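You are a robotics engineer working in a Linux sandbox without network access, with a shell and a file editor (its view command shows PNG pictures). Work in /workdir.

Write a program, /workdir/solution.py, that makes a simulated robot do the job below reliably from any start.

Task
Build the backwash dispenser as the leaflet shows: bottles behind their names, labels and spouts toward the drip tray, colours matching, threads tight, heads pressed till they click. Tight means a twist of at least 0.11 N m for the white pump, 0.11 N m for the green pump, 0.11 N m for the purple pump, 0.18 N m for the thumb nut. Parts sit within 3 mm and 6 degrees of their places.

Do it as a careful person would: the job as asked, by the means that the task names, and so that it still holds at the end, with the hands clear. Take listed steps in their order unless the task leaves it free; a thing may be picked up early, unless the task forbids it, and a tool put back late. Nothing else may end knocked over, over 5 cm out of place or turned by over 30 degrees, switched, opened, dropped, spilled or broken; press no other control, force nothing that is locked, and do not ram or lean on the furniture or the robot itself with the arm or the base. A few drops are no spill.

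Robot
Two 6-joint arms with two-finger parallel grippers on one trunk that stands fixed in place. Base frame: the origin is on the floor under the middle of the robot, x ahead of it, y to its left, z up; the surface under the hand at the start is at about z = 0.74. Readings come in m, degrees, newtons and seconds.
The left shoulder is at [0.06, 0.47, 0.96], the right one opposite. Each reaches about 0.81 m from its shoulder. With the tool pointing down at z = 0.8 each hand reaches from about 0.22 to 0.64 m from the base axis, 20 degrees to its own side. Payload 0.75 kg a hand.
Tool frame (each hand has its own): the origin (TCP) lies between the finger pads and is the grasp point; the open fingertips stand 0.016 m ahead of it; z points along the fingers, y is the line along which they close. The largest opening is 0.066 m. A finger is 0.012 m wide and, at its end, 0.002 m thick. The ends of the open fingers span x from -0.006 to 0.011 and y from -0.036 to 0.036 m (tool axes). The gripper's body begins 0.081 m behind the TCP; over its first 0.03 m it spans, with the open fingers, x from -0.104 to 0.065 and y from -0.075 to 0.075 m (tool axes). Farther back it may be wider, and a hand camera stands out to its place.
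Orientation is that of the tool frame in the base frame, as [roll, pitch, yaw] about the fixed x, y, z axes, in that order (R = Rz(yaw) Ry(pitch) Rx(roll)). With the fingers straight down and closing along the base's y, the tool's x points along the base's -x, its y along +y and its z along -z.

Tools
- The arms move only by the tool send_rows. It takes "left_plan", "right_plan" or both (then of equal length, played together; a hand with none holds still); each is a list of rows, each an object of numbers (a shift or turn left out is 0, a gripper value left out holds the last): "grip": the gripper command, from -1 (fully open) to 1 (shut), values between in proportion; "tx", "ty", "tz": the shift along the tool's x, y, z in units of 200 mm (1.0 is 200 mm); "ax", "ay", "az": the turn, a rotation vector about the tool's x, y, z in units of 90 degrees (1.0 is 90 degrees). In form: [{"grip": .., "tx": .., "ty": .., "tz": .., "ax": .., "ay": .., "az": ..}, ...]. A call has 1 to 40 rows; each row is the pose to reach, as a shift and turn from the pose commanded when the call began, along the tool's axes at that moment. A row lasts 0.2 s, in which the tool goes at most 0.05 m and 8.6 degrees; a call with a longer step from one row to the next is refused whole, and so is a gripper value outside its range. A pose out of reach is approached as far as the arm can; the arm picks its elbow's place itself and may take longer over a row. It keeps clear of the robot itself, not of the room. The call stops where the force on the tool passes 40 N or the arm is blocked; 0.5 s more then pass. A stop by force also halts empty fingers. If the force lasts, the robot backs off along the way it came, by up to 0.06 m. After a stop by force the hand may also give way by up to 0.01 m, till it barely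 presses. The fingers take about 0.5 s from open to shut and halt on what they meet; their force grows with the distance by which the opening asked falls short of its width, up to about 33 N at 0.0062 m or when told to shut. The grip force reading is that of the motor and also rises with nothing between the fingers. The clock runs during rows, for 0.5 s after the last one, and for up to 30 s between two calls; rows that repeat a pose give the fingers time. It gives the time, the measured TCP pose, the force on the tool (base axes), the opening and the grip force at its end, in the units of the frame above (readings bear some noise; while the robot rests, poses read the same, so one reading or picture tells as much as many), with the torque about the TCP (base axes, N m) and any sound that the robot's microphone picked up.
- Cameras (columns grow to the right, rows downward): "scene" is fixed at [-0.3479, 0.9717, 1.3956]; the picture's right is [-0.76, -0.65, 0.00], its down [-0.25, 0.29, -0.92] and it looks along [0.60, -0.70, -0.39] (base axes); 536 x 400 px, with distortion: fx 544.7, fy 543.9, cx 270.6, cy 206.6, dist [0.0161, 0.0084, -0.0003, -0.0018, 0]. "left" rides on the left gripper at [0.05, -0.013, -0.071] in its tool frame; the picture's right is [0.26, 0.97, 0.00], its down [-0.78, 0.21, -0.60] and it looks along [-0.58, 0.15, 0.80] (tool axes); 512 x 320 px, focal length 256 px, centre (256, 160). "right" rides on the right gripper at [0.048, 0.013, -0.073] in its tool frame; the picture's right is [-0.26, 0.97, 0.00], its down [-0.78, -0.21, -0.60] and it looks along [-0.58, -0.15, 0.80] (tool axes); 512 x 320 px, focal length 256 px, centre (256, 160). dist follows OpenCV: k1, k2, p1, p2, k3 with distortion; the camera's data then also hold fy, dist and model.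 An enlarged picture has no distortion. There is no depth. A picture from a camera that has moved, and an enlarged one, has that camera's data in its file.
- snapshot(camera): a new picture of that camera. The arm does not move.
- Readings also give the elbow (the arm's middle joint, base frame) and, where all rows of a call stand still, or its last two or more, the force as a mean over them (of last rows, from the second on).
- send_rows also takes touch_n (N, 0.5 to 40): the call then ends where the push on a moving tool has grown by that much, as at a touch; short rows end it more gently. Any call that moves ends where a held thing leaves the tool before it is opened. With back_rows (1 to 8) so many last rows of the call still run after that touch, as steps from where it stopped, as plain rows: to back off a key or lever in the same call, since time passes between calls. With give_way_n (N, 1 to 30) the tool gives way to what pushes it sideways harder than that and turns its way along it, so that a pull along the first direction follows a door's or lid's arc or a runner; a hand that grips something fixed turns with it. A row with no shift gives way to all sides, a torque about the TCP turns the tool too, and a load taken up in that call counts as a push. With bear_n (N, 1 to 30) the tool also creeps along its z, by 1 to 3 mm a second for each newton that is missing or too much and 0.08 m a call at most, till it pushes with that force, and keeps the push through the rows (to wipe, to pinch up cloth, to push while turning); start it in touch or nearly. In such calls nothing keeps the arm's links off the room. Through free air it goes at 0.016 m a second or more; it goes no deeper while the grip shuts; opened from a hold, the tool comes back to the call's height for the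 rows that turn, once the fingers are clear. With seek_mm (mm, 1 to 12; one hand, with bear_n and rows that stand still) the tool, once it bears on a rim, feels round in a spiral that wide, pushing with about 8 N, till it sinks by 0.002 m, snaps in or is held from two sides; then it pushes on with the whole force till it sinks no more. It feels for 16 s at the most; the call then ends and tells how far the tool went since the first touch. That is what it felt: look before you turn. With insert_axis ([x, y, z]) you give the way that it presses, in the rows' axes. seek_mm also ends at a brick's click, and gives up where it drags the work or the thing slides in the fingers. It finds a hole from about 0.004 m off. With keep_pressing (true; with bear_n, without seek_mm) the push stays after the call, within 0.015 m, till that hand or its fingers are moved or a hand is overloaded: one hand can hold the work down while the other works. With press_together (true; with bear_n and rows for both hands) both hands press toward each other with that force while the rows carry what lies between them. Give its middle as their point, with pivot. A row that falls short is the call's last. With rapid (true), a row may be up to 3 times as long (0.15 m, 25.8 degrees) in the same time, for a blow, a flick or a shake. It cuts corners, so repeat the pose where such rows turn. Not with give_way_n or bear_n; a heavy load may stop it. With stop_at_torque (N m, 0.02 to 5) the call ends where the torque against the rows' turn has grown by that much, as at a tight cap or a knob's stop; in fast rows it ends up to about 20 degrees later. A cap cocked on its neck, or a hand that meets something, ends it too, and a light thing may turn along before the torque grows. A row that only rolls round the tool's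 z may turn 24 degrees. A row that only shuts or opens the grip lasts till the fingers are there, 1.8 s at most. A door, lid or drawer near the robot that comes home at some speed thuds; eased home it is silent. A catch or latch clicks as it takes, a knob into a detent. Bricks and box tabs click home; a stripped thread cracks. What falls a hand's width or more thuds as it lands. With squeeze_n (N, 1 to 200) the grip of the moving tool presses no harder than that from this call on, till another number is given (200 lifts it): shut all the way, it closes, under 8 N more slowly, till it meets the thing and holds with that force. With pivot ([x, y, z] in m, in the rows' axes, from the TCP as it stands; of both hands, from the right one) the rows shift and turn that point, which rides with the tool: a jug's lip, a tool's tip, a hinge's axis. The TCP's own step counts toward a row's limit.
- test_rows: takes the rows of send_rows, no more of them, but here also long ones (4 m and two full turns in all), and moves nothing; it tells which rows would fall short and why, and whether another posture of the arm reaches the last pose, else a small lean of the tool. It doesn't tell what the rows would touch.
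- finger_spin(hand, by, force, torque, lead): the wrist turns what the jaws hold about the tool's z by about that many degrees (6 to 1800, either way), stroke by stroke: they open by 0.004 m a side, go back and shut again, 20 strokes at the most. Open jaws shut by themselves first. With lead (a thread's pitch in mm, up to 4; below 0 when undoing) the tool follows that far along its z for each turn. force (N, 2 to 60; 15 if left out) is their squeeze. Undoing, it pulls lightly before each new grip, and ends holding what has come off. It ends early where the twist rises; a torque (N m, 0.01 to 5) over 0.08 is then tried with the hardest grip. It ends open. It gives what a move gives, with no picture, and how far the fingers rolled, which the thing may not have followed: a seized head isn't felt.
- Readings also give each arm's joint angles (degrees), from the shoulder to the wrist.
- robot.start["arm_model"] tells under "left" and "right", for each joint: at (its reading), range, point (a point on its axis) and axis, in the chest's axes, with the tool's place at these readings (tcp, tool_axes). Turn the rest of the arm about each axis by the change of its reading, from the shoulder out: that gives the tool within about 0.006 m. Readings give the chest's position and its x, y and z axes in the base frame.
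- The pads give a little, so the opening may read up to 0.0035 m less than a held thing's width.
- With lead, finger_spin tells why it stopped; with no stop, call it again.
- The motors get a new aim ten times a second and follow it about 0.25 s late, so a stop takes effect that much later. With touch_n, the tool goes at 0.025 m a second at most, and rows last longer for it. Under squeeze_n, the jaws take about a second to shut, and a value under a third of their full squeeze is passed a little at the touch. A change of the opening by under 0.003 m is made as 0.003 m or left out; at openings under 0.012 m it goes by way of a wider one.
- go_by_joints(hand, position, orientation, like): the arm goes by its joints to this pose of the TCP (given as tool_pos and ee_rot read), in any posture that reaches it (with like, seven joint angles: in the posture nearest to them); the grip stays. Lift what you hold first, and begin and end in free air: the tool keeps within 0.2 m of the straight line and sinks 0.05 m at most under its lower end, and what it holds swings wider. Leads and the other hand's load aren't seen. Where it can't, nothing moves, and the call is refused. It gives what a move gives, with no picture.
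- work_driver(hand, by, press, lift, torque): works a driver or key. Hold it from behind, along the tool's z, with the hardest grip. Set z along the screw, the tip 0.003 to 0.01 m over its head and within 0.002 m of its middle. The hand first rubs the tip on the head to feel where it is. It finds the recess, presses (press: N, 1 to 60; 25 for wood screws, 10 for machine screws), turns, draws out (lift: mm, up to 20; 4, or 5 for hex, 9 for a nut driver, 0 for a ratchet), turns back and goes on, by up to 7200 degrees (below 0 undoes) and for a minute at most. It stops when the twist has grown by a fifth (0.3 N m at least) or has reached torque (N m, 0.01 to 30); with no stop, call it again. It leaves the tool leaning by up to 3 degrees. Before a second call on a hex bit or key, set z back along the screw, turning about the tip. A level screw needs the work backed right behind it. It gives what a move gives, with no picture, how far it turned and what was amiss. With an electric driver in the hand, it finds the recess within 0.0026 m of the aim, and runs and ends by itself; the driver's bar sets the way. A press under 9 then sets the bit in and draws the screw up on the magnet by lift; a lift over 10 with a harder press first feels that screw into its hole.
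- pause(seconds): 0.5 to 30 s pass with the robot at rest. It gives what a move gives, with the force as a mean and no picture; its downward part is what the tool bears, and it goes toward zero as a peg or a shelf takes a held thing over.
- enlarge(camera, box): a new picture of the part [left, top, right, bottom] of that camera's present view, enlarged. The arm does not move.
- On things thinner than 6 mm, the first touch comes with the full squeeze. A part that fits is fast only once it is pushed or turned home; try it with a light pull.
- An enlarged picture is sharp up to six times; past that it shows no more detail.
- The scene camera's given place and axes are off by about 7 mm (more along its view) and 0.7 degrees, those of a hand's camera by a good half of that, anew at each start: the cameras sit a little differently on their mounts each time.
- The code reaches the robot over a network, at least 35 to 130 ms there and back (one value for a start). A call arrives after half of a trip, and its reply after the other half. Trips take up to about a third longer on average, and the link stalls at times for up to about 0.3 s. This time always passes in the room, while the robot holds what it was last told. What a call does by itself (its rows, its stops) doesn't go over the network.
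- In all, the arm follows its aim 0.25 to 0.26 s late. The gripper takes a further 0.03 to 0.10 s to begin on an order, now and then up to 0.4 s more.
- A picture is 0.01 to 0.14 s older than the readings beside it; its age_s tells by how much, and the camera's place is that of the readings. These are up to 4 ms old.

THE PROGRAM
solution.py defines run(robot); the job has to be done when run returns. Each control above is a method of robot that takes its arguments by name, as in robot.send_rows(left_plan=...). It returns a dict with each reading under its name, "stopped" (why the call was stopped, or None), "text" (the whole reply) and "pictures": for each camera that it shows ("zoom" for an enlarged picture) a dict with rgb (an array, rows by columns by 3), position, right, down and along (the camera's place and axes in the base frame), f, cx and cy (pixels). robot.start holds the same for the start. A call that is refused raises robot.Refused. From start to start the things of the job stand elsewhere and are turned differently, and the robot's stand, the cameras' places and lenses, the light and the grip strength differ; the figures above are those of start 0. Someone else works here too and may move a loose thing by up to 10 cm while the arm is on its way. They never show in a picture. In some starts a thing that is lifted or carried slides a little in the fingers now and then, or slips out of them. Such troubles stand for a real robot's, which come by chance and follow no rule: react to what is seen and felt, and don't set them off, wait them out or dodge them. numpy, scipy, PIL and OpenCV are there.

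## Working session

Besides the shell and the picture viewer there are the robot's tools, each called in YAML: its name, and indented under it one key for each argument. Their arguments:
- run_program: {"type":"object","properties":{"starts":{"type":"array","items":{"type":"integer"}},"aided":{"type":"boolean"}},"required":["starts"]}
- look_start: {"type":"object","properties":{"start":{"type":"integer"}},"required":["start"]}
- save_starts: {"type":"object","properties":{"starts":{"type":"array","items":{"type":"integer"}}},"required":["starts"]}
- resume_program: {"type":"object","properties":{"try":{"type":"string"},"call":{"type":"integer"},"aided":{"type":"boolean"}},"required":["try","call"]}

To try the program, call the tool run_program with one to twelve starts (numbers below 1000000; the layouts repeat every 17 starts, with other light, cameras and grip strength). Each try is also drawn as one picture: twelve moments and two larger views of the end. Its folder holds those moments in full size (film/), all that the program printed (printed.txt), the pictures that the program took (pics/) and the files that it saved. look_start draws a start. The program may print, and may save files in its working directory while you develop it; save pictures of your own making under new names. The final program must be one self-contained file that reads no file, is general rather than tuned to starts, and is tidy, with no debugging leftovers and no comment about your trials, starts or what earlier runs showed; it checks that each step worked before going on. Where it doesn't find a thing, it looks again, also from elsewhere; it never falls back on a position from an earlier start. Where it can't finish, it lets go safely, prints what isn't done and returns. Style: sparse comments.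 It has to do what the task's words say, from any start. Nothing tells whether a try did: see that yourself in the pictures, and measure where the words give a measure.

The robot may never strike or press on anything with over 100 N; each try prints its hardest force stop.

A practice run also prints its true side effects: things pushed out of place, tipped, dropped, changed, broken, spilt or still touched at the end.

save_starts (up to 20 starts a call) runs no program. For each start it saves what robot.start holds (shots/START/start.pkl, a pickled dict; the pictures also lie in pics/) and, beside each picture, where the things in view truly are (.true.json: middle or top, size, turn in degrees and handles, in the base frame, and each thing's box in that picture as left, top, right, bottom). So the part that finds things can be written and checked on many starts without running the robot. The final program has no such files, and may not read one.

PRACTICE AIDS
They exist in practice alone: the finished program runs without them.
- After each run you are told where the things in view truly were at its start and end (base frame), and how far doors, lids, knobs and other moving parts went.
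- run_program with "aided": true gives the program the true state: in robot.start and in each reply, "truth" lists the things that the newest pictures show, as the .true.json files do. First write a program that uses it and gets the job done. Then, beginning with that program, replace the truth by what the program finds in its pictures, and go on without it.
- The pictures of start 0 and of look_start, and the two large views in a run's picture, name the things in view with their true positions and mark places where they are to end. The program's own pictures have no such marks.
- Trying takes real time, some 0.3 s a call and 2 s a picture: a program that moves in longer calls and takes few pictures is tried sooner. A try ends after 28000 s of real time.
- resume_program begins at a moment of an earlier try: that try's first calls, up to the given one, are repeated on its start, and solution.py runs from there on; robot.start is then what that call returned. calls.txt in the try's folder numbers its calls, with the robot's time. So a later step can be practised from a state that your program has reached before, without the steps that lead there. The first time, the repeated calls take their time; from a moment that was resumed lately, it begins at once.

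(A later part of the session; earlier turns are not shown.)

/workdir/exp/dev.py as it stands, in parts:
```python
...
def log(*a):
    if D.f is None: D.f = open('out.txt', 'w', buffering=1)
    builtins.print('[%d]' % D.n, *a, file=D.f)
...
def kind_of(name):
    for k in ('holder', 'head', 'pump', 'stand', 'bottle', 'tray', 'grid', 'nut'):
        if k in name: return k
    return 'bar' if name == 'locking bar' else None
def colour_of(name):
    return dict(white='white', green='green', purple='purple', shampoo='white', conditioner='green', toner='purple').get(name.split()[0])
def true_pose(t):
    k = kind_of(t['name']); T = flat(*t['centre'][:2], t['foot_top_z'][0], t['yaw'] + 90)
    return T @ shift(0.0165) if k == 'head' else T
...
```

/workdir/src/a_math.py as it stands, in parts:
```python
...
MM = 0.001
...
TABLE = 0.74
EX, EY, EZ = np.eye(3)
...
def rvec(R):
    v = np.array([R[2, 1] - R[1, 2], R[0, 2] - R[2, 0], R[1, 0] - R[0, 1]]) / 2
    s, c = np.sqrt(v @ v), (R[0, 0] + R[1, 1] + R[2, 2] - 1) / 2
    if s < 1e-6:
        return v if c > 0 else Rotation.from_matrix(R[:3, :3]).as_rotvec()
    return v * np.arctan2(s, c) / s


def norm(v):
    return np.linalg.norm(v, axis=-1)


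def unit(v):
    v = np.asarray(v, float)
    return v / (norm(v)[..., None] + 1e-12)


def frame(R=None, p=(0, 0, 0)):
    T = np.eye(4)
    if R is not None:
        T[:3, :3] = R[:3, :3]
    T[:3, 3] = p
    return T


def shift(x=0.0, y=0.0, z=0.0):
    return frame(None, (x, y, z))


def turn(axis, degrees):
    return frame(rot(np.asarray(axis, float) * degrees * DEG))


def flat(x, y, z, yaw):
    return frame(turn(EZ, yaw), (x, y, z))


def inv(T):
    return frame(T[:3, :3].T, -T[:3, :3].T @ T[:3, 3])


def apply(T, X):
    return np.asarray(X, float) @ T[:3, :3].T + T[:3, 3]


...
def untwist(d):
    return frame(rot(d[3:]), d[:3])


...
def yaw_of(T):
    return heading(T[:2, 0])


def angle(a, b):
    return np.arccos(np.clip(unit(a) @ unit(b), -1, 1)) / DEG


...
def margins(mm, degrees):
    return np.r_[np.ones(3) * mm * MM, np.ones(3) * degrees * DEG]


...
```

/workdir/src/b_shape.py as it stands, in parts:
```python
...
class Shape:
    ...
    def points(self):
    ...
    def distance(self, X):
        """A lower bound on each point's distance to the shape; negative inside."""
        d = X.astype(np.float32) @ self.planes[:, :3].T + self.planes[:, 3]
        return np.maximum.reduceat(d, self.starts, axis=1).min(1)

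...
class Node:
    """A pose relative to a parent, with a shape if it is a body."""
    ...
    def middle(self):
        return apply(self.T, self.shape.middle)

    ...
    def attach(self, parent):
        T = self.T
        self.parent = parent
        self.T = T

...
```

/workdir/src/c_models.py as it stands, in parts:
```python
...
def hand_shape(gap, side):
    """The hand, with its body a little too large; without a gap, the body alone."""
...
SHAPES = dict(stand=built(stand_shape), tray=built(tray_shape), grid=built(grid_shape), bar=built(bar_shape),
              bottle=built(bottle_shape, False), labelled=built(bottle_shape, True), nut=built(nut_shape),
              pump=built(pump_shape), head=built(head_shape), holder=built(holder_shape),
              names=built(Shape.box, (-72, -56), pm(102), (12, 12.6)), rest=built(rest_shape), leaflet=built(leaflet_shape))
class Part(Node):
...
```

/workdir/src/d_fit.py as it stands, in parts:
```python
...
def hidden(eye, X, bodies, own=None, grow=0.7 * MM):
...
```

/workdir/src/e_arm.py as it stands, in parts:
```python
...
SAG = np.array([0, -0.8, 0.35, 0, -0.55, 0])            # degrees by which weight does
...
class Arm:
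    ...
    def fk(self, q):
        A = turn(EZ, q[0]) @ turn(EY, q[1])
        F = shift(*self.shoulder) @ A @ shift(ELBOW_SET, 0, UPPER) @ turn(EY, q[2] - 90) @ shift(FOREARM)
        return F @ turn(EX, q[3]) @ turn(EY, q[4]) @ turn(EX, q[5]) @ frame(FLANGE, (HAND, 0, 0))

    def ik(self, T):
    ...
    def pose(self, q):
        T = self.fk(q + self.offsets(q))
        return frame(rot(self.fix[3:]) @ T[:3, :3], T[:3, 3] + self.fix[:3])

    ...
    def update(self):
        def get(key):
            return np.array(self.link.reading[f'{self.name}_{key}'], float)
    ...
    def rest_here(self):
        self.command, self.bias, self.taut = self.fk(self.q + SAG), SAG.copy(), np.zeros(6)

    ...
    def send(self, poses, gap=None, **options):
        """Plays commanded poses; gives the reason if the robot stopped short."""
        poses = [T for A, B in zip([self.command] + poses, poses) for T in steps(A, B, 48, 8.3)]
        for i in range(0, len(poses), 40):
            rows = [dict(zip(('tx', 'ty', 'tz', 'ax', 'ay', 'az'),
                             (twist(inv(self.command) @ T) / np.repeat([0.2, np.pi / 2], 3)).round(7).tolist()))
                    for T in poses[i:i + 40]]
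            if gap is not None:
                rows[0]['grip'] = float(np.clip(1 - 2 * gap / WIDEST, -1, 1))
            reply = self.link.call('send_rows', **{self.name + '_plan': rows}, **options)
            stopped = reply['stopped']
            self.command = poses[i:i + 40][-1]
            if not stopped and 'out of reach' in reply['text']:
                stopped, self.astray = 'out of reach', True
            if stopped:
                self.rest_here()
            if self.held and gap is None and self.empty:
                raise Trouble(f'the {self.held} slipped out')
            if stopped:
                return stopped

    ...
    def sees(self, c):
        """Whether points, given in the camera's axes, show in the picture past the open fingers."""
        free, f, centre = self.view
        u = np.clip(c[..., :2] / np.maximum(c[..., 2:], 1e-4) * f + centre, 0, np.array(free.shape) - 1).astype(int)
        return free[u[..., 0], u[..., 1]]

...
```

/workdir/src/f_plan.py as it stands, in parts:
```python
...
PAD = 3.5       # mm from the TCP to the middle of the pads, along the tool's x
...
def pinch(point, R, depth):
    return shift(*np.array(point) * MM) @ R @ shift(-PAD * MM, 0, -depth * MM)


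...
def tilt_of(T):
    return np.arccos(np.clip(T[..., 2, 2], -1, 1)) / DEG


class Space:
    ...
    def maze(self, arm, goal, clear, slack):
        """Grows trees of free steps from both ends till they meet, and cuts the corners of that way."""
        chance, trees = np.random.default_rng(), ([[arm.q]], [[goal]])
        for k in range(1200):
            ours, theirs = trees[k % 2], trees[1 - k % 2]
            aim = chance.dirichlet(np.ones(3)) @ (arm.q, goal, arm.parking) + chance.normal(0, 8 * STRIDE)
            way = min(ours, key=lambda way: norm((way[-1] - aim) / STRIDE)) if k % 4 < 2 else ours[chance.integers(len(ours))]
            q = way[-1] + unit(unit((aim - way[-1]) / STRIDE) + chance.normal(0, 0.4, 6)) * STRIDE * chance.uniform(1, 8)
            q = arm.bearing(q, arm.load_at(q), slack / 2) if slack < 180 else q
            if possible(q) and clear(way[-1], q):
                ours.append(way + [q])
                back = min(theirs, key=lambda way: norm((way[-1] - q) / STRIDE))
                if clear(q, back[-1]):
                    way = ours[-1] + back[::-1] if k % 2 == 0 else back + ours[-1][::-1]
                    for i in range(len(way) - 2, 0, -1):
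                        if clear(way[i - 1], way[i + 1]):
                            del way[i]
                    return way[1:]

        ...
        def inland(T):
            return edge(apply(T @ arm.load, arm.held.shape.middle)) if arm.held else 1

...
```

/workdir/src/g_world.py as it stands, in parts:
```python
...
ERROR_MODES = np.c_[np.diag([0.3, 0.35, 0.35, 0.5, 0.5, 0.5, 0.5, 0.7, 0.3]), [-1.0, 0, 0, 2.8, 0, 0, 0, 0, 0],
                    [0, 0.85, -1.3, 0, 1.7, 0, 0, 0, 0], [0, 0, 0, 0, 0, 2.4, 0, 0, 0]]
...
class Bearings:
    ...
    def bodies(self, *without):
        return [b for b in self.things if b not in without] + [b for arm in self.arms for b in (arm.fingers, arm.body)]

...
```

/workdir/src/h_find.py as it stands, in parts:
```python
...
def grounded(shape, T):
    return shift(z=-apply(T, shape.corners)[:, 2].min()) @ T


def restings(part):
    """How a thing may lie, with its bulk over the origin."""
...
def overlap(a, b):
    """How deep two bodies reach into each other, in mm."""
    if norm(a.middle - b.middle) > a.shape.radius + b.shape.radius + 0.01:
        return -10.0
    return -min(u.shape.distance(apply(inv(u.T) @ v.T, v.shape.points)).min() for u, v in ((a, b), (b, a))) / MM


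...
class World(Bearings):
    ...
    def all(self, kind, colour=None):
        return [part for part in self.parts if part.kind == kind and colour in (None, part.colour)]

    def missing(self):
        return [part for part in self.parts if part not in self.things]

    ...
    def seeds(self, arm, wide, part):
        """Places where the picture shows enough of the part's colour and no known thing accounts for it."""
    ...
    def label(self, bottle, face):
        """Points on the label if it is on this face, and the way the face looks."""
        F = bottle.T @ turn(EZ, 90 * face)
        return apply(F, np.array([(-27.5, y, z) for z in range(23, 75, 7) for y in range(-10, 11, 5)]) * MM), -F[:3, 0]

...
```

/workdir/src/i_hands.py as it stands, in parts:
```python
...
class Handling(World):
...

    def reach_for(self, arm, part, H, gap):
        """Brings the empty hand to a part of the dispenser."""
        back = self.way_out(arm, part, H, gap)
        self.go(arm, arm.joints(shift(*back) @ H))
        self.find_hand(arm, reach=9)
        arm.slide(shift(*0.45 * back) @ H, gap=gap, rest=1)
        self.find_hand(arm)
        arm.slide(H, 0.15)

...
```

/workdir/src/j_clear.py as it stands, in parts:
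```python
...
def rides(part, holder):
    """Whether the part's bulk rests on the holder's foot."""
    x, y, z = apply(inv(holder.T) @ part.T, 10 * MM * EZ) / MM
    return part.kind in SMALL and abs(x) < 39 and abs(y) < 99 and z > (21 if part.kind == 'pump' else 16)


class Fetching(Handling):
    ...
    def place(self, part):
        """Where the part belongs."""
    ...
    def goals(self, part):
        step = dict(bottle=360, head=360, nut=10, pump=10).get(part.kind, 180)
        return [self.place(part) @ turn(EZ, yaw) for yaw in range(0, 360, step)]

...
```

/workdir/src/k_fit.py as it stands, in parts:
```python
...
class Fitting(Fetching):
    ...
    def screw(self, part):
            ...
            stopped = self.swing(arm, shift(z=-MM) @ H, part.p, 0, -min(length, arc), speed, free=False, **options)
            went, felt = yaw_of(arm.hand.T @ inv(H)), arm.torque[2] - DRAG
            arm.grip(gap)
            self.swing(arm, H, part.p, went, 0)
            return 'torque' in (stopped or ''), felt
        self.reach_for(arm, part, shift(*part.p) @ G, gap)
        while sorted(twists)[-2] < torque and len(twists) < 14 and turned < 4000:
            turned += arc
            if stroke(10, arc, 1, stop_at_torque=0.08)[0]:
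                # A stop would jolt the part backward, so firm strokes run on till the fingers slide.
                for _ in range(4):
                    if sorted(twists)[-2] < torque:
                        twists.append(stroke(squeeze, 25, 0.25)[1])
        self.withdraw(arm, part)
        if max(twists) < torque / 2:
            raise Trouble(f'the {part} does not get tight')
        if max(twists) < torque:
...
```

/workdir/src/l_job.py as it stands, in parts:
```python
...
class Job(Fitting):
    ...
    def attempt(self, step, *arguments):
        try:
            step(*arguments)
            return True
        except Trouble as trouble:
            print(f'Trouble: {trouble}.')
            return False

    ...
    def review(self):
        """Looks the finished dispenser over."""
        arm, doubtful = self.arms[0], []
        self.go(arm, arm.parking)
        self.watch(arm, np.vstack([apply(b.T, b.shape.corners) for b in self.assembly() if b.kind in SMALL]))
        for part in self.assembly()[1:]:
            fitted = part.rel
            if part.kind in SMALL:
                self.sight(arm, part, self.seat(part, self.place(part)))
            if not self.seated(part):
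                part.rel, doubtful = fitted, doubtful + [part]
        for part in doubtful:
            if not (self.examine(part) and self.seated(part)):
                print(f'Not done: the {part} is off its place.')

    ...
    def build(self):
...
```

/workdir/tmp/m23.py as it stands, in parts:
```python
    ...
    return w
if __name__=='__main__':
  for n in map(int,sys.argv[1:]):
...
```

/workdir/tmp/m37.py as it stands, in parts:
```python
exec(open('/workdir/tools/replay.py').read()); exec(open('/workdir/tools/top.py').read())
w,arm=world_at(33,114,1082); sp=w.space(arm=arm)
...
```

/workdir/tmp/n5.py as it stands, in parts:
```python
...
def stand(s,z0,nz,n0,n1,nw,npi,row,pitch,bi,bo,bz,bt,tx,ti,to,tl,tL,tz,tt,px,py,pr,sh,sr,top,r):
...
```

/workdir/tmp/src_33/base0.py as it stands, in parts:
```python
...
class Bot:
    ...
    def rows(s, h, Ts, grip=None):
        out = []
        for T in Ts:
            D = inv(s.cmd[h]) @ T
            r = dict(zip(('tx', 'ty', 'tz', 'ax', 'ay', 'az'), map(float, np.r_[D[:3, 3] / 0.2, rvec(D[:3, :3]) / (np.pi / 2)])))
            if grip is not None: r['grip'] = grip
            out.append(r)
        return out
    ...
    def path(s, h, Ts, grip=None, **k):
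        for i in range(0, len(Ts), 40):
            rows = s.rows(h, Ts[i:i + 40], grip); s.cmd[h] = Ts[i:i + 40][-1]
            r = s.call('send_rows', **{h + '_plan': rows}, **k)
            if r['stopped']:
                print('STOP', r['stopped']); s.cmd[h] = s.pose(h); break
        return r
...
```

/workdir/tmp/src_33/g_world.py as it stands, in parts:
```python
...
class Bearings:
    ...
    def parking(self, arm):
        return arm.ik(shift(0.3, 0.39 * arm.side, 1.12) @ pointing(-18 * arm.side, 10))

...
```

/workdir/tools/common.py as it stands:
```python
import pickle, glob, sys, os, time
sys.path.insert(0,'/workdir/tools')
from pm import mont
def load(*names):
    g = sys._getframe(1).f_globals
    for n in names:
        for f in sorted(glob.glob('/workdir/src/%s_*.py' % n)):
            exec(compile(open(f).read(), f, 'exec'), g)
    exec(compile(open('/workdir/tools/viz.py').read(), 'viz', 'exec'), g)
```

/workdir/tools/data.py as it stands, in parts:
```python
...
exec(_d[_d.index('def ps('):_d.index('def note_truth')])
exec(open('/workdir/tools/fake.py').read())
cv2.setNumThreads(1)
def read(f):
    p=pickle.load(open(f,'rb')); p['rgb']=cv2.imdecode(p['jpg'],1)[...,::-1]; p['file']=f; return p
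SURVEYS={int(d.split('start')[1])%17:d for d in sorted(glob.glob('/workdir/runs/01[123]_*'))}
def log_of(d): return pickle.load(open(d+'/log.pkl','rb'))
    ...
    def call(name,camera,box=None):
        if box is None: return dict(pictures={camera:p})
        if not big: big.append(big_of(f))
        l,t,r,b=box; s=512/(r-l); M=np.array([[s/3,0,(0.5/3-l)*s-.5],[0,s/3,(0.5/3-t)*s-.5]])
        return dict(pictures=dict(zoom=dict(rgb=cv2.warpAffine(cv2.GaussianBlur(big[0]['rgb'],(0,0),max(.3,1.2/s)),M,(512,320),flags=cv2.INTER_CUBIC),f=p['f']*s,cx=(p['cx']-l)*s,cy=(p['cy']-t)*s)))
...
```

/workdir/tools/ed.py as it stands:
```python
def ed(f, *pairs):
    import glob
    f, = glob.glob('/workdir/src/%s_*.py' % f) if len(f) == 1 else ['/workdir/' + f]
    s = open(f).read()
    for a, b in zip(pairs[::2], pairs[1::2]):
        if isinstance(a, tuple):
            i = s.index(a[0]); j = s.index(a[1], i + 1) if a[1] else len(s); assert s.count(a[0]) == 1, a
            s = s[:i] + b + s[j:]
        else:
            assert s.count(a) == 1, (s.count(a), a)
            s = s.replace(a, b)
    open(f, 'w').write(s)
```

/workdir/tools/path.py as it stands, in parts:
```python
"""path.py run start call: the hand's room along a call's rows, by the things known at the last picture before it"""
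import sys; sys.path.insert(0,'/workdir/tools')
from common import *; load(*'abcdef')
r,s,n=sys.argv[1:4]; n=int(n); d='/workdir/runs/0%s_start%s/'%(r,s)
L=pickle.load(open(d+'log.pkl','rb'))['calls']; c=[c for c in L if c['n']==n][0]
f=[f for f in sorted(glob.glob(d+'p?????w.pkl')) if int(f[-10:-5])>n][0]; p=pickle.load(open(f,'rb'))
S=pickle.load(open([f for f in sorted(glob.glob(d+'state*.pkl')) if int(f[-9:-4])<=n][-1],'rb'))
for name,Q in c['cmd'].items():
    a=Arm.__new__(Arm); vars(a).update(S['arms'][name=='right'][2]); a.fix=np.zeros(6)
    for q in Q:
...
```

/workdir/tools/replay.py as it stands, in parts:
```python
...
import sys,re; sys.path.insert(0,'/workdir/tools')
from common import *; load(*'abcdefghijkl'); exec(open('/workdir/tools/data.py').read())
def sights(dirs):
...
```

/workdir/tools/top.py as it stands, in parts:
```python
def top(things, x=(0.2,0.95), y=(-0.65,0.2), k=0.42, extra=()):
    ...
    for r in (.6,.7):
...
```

```bash
cd /workdir && cat > tools/fuzz.py <<'E'
"""fuzz.py slips seeds...: the whole Job on a kinematic robot with perfect sight"""
import sys,traceback,builtins; sys.path.insert(0,'/workdir/tools')
from common import *; load(*'abcdefghijkl'); exec(open('/workdir/tools/data.py').read()); exec(open('/workdir/tools/top.py').read())
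class S: pass
def ev(s):
    if not S.log or S.log[-1]!=s: S.log.append(s)
    if os.environ.get('V'): builtins.print(s,flush=True)
def print(s):
    tb=sys.exc_info()[2]; ev('['+s.replace('Trouble: the ','').replace('Trouble: ','')[:70]+(' <'+'<'.join(f.name for f in traceback.extract_tb(tb)[::-1][1:5]) if tb and 'slipped' not in s else '')+']')
    if os.environ.get('STOP') and os.environ['STOP'] in s: S.tb=tb; raise KeyboardInterrupt
def short(p): return p.kind[:3]+(p.colour or ' ')[0].strip().upper()
def free_at(r,skip=()):
    return S.w.inland(r.middle)>.02 and max(overlap(r,b) for b in S.real.values() if b is not r and b.kind not in skip)<0
def fall(part):
    r=S.real[part]; r.attach(None); T=r.T; h=apply(T,r.shape.corners)[:,2].min()-TABLE; m=r.middle; r.fallen=True
    if norm((r.p-S.w.place(part)[:3,3])[:2])<.005 and tilt_of(T)<6: r.T=min(S.w.goals(part),key=lambda G:norm(rvec(inv(G)@T))); r.attach(S.w.stand); return
    for k in range(500):
        R=restings(r); R=R[:2] if r.kind=='pump' else R[1:] if r.kind=='bar' else R
        low=h<.06 and r.kind!='pump' and tilt_of(T)<25 and S.rng.random()<.7
        r.T=flat(*m[:2]+S.rng.normal(0,.005+.2*h+k*.0005,2),TABLE,yaw_of(T)+S.rng.normal(0,10+k if low or r.kind in('tray','grid','bar') else 200))@R[0 if low else S.rng.integers(len(R))]
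        if free_at(r): break
        if r.kind not in ('tray','grid','bar') and free_at(r,['stand']) and (np.abs(apply(inv(S.w.stand.T),r.middle)[:2])<(.06,.11)).all():
            r.T=shift(z=.021)@r.T
            if free_at(r): break
    ev('DROP %s %s t%.0f'%(short(part),(r.middle*1000).round().astype(int),tilt_of(r.T)))
class Bot(FakeRobot):
    def setup(s,w): s.q={a:a.parking.copy() for a in w.arms}; s.cmd={a:a.fk(a.parking+SAG) for a in w.arms}; s.gap={a:66. for a in w.arms}; s.hand={a:Node(a.pose(a.parking)) for a in w.arms}; s.t=0
    def reply(s,stopped=None,text=''):
        r=dict(stopped=stopped,text=text); s.t+=.6
        if s.t>6000: raise RuntimeError('endless')
        for a,q in s.q.items():
            T=a.fk(q); r.update({a.name+'_'+k:v for k,v in dict(tool_pos=T[:3,3],ee_rot=Rotation.from_matrix(T[:3,:3]).as_euler('xyz',degrees=True),finger_gap=s.gap[a]*MM,contact_force=(0,0,0),wrist_torque=(0,0,.5)).items()})
        return r
    def go_by_joints(s,hand,position,orientation,like):
        a=S.w.arms[hand=='right']; s.q[a]=a.ik(frame(Rotation.from_euler('xyz',orientation,degrees=True).as_matrix(),position)); s.cmd[a]=a.fk(s.q[a]+SAG); s.hand[a].rel=a.pose(s.q[a]); return s.reply()
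    def send_rows(s,left_plan=None,right_plan=None,**o):
        w=S.w; a=w.arms[left_plan is None]; rows=left_plan or right_plan; C=s.cmd[a]; text=''; stack=[f.name for f in traceback.extract_stack()]
        held=a.held and S.real[a.held].parent is s.hand[a] and S.real[a.held]
        if 'grip' in rows[0]:
            g=(1-rows[0]['grip'])*33
            if g<s.gap[a] and 'reach_for' not in stack:
                P=np.array([(x,y,z) for x in(-1,3.5,8) for z in(-10,0,4,8,12,15)+(24.5,)*(s.gap[a]==32) for y in np.arange(-s.gap[a]/2,s.gap[a]/2,.3)]); X=apply(s.hand[a].T,P*MM)
                y=P[np.any([b.shape.distance(apply(inv(b.T),X))<=0 for b in S.real.values() if norm(b.middle-X[0])<b.shape.radius+.07]+[X[:,0]<0],axis=0),1]
                if len(y): g=max(g,S.width-1 if 'take' in stack else np.ptp(y)-.5)
            s.gap[a]=g
        for row in rows:
            T=s.cmd[a]=C@untwist(np.array([row[k] for k in('tx','ty','tz','ax','ay','az')])*np.repeat([.2,np.pi/2],3)); q=a.ik(T); s.t+=.2
            if norm((a.fk(q)-T)[:3,3])>.001 or q[1]>70 or q[4]>125 or np.abs(q-SAG-s.q[a]).max()>100: text='out of reach'; ev('reach%s'%q.round()); break
            moved=np.abs(q-SAG-s.q[a]).max(); s.q[a]=q-SAG; H=s.hand[a].rel=a.pose(s.q[a])
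            for shape,X in [(hand_shape(round(s.gap[a]),a.side),H)]+([(held.shape,held.T)] if held and 'travel' in stack else []):
                for b in S.real.values():
                    if b is not held and norm(b.middle-apply(X,shape.middle))<b.shape.radius+shape.radius:
                        P=apply(inv(X)@b.T,b.shape.points); P=P[((P>shape.lo)&(P<shape.hi)).all(1)]
                        if len(P) and shape.distance(P).min()<-2*MM: ev('HIT %s in %s'%(short(b),'<'.join([n for n in stack[::-1] if n not in('send_rows','call','send','follow','grip','slide')][:3])))
            if 'travel' in stack and apply(H,hand_shape(round(s.gap[a]),a.side).corners)[:,2].min()<TABLE: ev('HIT table')
            if held and held.kind!='holder' and moved>.3 and ('travel' in stack or 'lift' in stack):
                if S.rng.random()<S.slips/420: fall(a.held); s.gap[a]=0; return s.reply('the held thing left the tool')
                if S.rng.random()<max(S.slips,1)/420: P=shift(PAD*MM,0,.008); held.rel=P@untwist(S.rng.normal(0,1,6)*margins((3,0,3),(0,6,0)))@inv(P)@held.rel; ev('slide')
        return s.reply('torque' if 'stop_at_torque' in o and S.rng.random()<.6 else None,text)
class Pic:
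    def __init__(s,a): s.camera=a.camera; s.a=a
    def local(s,X): return apply(inv(s.camera.T),X)
    def share(s,r):
        X=apply(r.T,r.shape.points[::5]); X=X[X[:,2]>np.percentile(X[:,2],40)-1e-6]
        return (s.a.sees(s.local(X))&~hidden(s.camera.p,X,[b for b in S.real.values() if b is not r])&(norm(X-s.camera.p)<.55)).mean()
Arm.picture=lambda a,box=None:Pic(a)
def noisy(T,mm=.7): return shift(*S.rng.normal(0,mm*MM,2))@T@turn(EZ,S.rng.normal(0,mm/2))
class Sim(Job):
    def calibrate(w): pass
    def discover(w,arm,wide):
        for p in w.missing():
            if wide.share(S.real[p])>.6 and S.rng.random()<.8:
                p.T=noisy(S.real[p].T,2); w.things.append(p); w.rough.discard(p)
                if p.kind=='bottle': p.T=p.T@turn(EZ,90*S.rng.integers(4))
        w.read_labels(wide)
    def locate(w,arm,wide,p,poses,reach):
        ok=wide.share(S.real[p])>.5 and norm(S.real[p].middle-p.middle)<reach*MM and angle(p.T[:3,2],S.real[p].T[:3,2])<15
        if ok: w.copy(p,2); w.rough.discard(p)
        return ok
    def copy(w,p,mm): p.T=noisy(min([S.real[p].T@turn(EZ,a) for a in range(0,360,dict(bottle=90,head=360).get(p.kind,180))],key=lambda T:norm(rvec(inv(T)@p.T))),mm)
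    def read_labels(w,wide):
        for b in w.all('bottle'):
            r=S.real[b]
            if b in w.things and b.shape is not SHAPES['labelled'] and norm(b.middle-r.middle)<.01:
                for face in range(4):
                    X,n=w.label(b,face)
                    if (wide.a.sees(wide.local(X))&~hidden(wide.camera.p,X,w.bodies(b))).mean()>.4 and unit(wide.camera.p-X.mean(0))@n>.22:
                        if -n@r.T[:3,0]>.9: b.colour,b.faces,b.shape=r.colour,{face},SHAPES['labelled']
                        elif len(b.faces)>1: b.faces.discard(face)
                if len(b.faces)==1: b.T,b.faces=b.T@turn(EZ,90*b.faces.pop()),{0}
        u=[b for b in w.all('bottle') if not b.colour]
        if len(u)==1: u[0].colour=S.real[u[0]].colour
    def track(w,arm,p,reach):
        ok=norm(S.real[p].middle-p.middle)<(reach+3)*MM and angle(p.T[:3,2],S.real[p].T[:3,2])<12
        if ok: w.copy(p,.3)
        return ok
    def take(w,p,m):
        S.width=m.width; r=S.real[p]
        if m.cost>9 or m.then or os.environ.get('V'): ev('%s:%s%.0f%s'%(short(p),m.arm.name[0].upper(),m.cost,'>'*bool(m.then)))
        if S.rng.random()<.05 and p.kind not in('holder','bar') and not r.parent and r.middle[2]<.81:
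            T=r.T
            for _ in range(30):
                r.T=shift(*S.rng.uniform(-.07,.07,2))@T
                if free_at(r): ev('MOVE %s %s'%(short(p),(r.middle*1000).round().astype(int))); break
            else: r.T=T
        return Job.take(w,p,m)
    def hold(w,arm,p):
        Job.hold(w,arm,p); r=S.real[p]
        for b in S.real.values():
            if p.kind=='holder' and b is not r and rides(b,r): b.attach(r)
        r.attach(w.link.robot.hand[arm])
    def release(w,arm,onto=None):
        p=arm.held; r=S.real[p]
        if r.parent is w.link.robot.hand[arm]:
            r.attach(onto)
            for b in S.real.values():
                if b.parent is r: b.attach(None)
            if not onto and p.kind!='pump' and tilt_of(r.T)<25: r.T=flat(*r.p[:2],TABLE if r.p[2]<TABLE+.006 else r.p[2]+.004,yaw_of(r.T))
            elif not onto: r.T=shift(z=TABLE)@grounded(r.shape,r.T)
        return Job.release(w,arm,onto)
    def measure(w,arm,pics=None):
        p=arm.held; rel=p.rel; w.copy(p,.2); arm.pinch.T,p.rel=p.T@inv(rel),rel; return .9
    def find_hand(w,*a,**k): pass
    def find_stand(w,arm): return True
    def sight(w,arm,p,seat):
        if norm(S.real[p].middle-p.middle)>.02 or angle(p.T[:3,2],S.real[p].T[:3,2])>20 and not arm.held: return .3
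        w.measure(arm) if arm.held else w.copy(p,.2); return .9
    def press(w,*a): w.link.heard='snap'
def layout(n):
    T=list(log_of(SURVEYS[n])['truth'].values()); things=[Part(k,P,c) for k,c,P in pickle.load(open('/workdir/tmp/things%d.pkl'%n,'rb'))]
    things=[b for b in things if b.kind not in('bottle','nut')]+[Part(kind_of(t['name']),true_pose(t),colour_of(t['name'])) for t in T if kind_of(t['name']) in('bottle','nut') and abs(t['centre'][1])<.68]
    if n==9: things[1].T=things[0].T@shift(.17)
    bar,=[b for b in things if b.kind=='bar']; bar.rel[2,3]=TABLE+.014
    return things+[Part('rest',flat(*bar.p[:2],TABLE,yaw_of(bar.T)))]
def setup(seed,slips):
    S.rng,S.log,S.slips=np.random.default_rng(seed),[],slips; w=S.w=Sim(Bot(seed%17)); L=layout(seed%17)
    w.stand.T=noisy(L[0].T,1.5); w.leaflet.attach(None); w.leaflet.T=noisy(L[1].T,2); S.real={w.stand:w.stand,w.leaflet:L[1],None:L[-1]}
    for p in w.parts: S.real[p]=r=[b for b in L if b.kind==p.kind and p.colour in(None,b.colour)][0]; L.remove(r)
    for a in w.arms: a.errors=ERROR_MODES@S.rng.normal(0,1,12)
    w.link.robot.setup(w); w.link.call('reply')
    for a in w.arms: a.rest_here()
    return w
def trial(seed,slips):
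    w=setup(seed,slips); t0=time.time()
    try: w.build()
    except KeyboardInterrupt: pass
    except Exception: ev('CRASH '+traceback.format_exc()[-700:])
    s=' '.join(S.log); builtins.print(seed,'L%d'%(seed%17),'FAIL' if 'Not done' in s or 'CRASH' in s else 'hit' if 'HIT' in s else 'ok','%.0fs'%(time.time()-t0),s,flush=True)
if __name__=='__main__':
    for seed in map(int,sys.argv[2:]): trial(seed,float(sys.argv[1]))
    if os.environ.get('THEN'): w=S.w; exec(os.environ['THEN'])
E
sed -i 's/chance, trees = np.random.default_rng(), /chance, trees = np.random.default_rng(len(self.X)), /' src/f_plan.py
cat > tools/fz.sh <<'E'
# fz.sh slips from to -> tmp/fz.txt
cd /workdir; export OMP_NUM_THREADS=1 OPENBLAS_NUM_THREADS=1; rm -rf /tmp/fzsrc; cp -r src /tmp/fzsrc; export SRC=/tmp/fzsrc
seq $2 $3 | xargs -P2 -n1 python tools/fuzz.py $1 > tmp/fz.txt 2>&1
E
chmod +x tools/fz.sh; sed -i "s#glob.glob('/workdir/src/%s_\*.py' % n)#glob.glob(os.environ.get('SRC','/workdir/src')+'/%s_*.py' % n)#" tools/common.py; OMP_NUM_THREADS=1 V=1 timeout 500 python tools/fuzz.py 0 5 | tail -30
```

```text
pumP:R2>
pumG:L9>
tra:L5
[tray does not sit right. <attempt]
tra:L7
[tray does not sit right. <attempt]
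tra:L4
[tray does not sit right. <attempt]
tra:L4
[tray does not sit right. <attempt]
tra:L4
[tray does not sit right. <attempt]
[Not done: fitting the tray, and the steps after it.]
5 L5 FAIL 26s pumP:R2> pumG:L9> tra:L5 [tray does not sit right. <attempt] tra:L7 [tray does not sit right. <attempt] tra:L4 [tray does not sit right. <attempt] tra:L4 [tray does not sit right. <attempt] tra:L4 [tray does not sit right. <attempt] [Not done: fitting the tray, and the steps after it.]
```

```bash
cd /workdir && sed -i 's/moved=np.abs(q-SAG-s.q\[a\]).max(); s.q\[a\]=q-SAG;/q=np.clip(s.q[a],q-SAG-PLAY,q-SAG+PLAY); moved=np.abs(q-s.q[a]).max(); s.q[a]=q;/' tools/fuzz.py && sed -i "s/\[::-1\]\[1:5\]/[::-1][:5] if f.name!='attempt'/" tools/fuzz.py && timeout 550 tools/fz.sh 0 0 5; cut -c1-700 tmp/fz.txt
```

```text
1 L1 FAIL 56s pumG:L5> slide HIT sta in haul<draw_stand<tow nut:R1> HIT nut in swing<stroke<screw [green pump is tight but not down. <screw] [Not done: tightening the green pump, and the steps after it.]
0 L0 FAIL 63s pumG:R4> tra:R9 gri:L4> slide botP:L3> HIT sta in haul<draw_stand<tow bar:L14 nut:R1> slide [nut is tight but not down. <screw] [Not done: tightening a nut, and the steps after it.]
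2 L2 FAIL 67s botP:L3> HIT sta in haul<draw_stand<tow nut:R1> HIT nut in swing<stroke<screw [green pump is tight but not down. <screw] HIT pumG in swing<stroke<screw [green pump is tight but not down. <screw] HIT pumG in swing<stroke<screw [green pump is tight but not down. <screw] HIT pumG in swing<stroke<screw [green pump is tight but not down. <screw] HIT pumG in swing<stroke<screw [green pump is tight but not down. <screw] [Not done: tightening the green pump, and the steps after it.]
3 L3 FAIL 73s botG:L3> slide bar:L6> nut:R2> [green pump is tight but not down. <screw] HIT pumG in swing<stroke<screw [green pump is tight but not down. <screw] [Not done: tightening the green pump, and the steps after it.]
4 L4 FAIL 58s botP:L1> HIT sta in haul<draw_stand<tow bar:L16 nut:R2> slide [green pump is tight but not down. <screw] [Not done: tightening the green pump, and the steps after it.]
5 L5 FAIL 63s botP:L3> pumG:L14> nut:R1> slide [green pump is tight but not down. <screw] [Not done: tightening the green pump, and the steps after it.]
```

```bash
cd /workdir && python - <<'E'
import sys; sys.path.insert(0,'tools')
from ed import ed
ed('tools/fuzz.py', "            r.attach(onto)\n", "            r.attach(onto)\n            if onto: r.T=flat(*w.place(p)[:3,3],yaw_of(r.T))\n",
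"if b is not held and norm(", "if b is not held and not(b is w.stand and 'haul' in stack) and norm(")
E
tools/fz.sh 0 0 16; cut -c1-500 tmp/fz.txt
```

```text
Still running in the background as job /tmp/bash_jobs.1000/e0af40de447c (pid 10160).
```

```bash
cd /workdir && sed 's/ slide//g' tmp/fz.txt | cut -c1-600
```

```text
0 L0 hit 78s pumG:R4> tra:R9 gri:L4> botP:L3> bar:L14 nut:R1> HIT nut in swing<stroke<screw MOVE pumW [ 417 -488  753] heaG:R6> heaW:R3>
1 L1 hit 102s pumG:L5> nut:R1> HIT nut in swing<stroke<screw pumP:R9> HIT hol in lift<fetch<bring HIT hol in travel<go<carry HIT pumG in swing<stroke<screw pumW:R2> MOVE pumW [ 474 -281  752] pumW:R2> heaG:R4> heaP:R4> heaW:R2>
2 L2 hit 121s botP:L3> nut:R1> HIT pumG in swing<stroke<screw pumP:R4> MOVE pumP [ 367 -213  755] HIT pumP in swing<stroke<screw pumW:R3> heaG:R4> heaP:R3> heaW:R1> MOVE heaW [430 -49 750]
3 L3 hit 99s botG:L3> bar:L6> nut:R2> pumP:R3> HIT pumW in swing<stroke<screw heaW:R3>
4 L4 FAIL 53s botP:L1> bar:L16 nut:R2> [right arm cannot get there. <slide<withdraw<install] [right arm cannot get there. <slide<withdraw<free_hand] [Not done: fitting the nut, and the steps after it.]
6 L6 FAIL 34s nut:R2> [right arm cannot get there. <slide<withdraw<install] [right arm cannot get there. <slide<withdraw<free_hand] [Not done: fitting the nut, and the steps after it.]
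5 L5 ok 101s botP:L3> pumG:L14> nut:R1> pumP:R4> pumW:R3> heaW:R2>
7 L7 ok 80s MOVE tra [ 379 -170  748] botP:L2> MOVE botP [484 229 802] botP:L2> heaG:R3> MOVE heaP [ 506 -278  749] heaW:R2>
8 L8 hit 81s pumW:R5> nut:R1> pumP:R12> HIT pumP in swing<stroke<screw heaG:R3> heaP:R3> heaW:R2>
10 L10 hit 77s pumW:L3> MOVE pumW [ 406 -100  759] pumW:R3> botP:L3> nut:R1> HIT pumP in swing<stroke<screw heaG:R3> heaW:R1>
9 L9 ok 105s nut:R1> pumP:R6> pumW:R4> heaG:R2> heaP:R2> heaW:R1>
12 L12 FAIL 64s botP:L5> nut:R1> pumG:R3> pumP:R13> MOVE pumP [ 790 -208  753] HIT hol in travel<go<take HIT hol in travel<go<view [purple pump is out of reach. <in_the_way<uncover<fetch<bring<install] [Not done: fitting the purple pump, and the steps after it.]
11 L11 ok 90s botP:L3> botG:L3> nut:R2> pumW:R8> heaG:R2>
13 L13 ok 91s pumG:R4> nut:R1> MOVE nut [371  27 748] pumW:R9> nut:R17> heaP:R4> pumG:R4> heaG:R5> heaW:R2> pumW:L2> MOVE pumG [ 493 -311  755]
14 L14 hit 92s botP:L3> HIT hol in travel<go<reach_for HIT hol in reach_for<draw_stand<tow HIT hol in draw_stand<tow<attempt HIT hol in haul<draw_stand<tow HIT hol in relax<haul<draw_stand HIT hol in draw_stand<tow<attempt HIT hol in withdraw<draw_stand<tow nut:R1> HIT hol in travel<go<take HIT hol in take<take<fetch HIT hol in lift<fetch<bring HIT hol in travel<go<carry HIT hol in travel<go<take HIT pumG in swing<stroke<screw pumP:R2> heaG:R4> MOVE heaG [ 654 -422  749] heaG:R4> HIT hol in take<take<fetch HIT hol in lift<fetch<bring HIT hol in travel<go<carry heaP:R2> heaW:R3>
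16 L16 hit 70s MOVE gri [317 456 755] HIT hol in travel<watch<oversee HIT hol in travel<go<seek_label botP:L3> pumG:R6> HIT hol in travel<go<take HIT hol in take<take<fetch HIT hol in lift<fetch<bring HIT hol in travel<go<carry pumW:R2> MOVE heaG [ 589 -508  750] heaG:R3> HIT hol in travel<go<carry HIT hol in travel<go<take heaW:R2> HIT hol in take<take<fetch HIT hol in lift<fetch<bring
15 L15 ok 122s [cannot find: [bar]. <survey<explore] pumP:R2> botP:L1> bar:L15 nut:R1> nut:R11 heaP:R1> heaG:R3> heaW:R1>
```

```bash
cd /workdir && wc -l src/*.py && ls tools exp
```

```text
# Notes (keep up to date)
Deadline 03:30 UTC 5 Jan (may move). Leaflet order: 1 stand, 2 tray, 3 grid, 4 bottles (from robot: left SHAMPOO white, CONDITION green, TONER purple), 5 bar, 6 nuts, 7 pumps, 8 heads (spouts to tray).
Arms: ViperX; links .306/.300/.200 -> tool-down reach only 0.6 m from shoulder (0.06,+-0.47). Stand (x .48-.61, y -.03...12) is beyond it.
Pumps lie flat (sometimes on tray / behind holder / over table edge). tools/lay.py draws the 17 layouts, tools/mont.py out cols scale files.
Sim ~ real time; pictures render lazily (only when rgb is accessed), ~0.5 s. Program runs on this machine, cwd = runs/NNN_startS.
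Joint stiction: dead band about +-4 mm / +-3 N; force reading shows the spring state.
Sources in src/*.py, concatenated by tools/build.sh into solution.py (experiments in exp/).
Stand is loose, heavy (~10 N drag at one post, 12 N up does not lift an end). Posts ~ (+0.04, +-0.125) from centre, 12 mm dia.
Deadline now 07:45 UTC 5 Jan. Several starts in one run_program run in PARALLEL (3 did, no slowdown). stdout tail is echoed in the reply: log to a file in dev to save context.
runs/005_start{2,5,9}/p*.pkl = close-up pictures (dict rgb,position,right,down,along,f,cx,cy,truth,read) for measuring geometry. src/base0.py = throw-away experiment lib (fk/ik verified).
   135 src/a_math.py
   167 src/b_shape.py
   101 src/base0.py
   185 src/c_models.py
   304 src/d_fit.py
   314 src/e_arm.py
   329 src/f_plan.py
   170 src/g_world.py
   283 src/h_find.py
   223 src/i_hands.py
   235 src/j_clear.py
   226 src/k_fit.py
   174 src/l_job.py
  2846 total
exp:
dev.py
drops.py
e1.py
e10.py
e11.py
e12.py
e13.py
e14.py
e15.py
e2.py
e3.py
e4.py
e5.py
e6.py
e7.py
e8.py
e9.py
full.py
spies.py

tools:
best.py
build.sh
c.py
common.py
data.py
dry.sh
ed.py
fake.py
fuzz.py
fz.sh
hands.pkl
lay.py
mont.py
o.sh
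par.pkl
path.py
plot.py
pm.py
pmodels.py
replay.py
shapefit.py
slips.py
top.py
tr.py
v.py
vdata.py
views.pkl
viz.py
w.py
```

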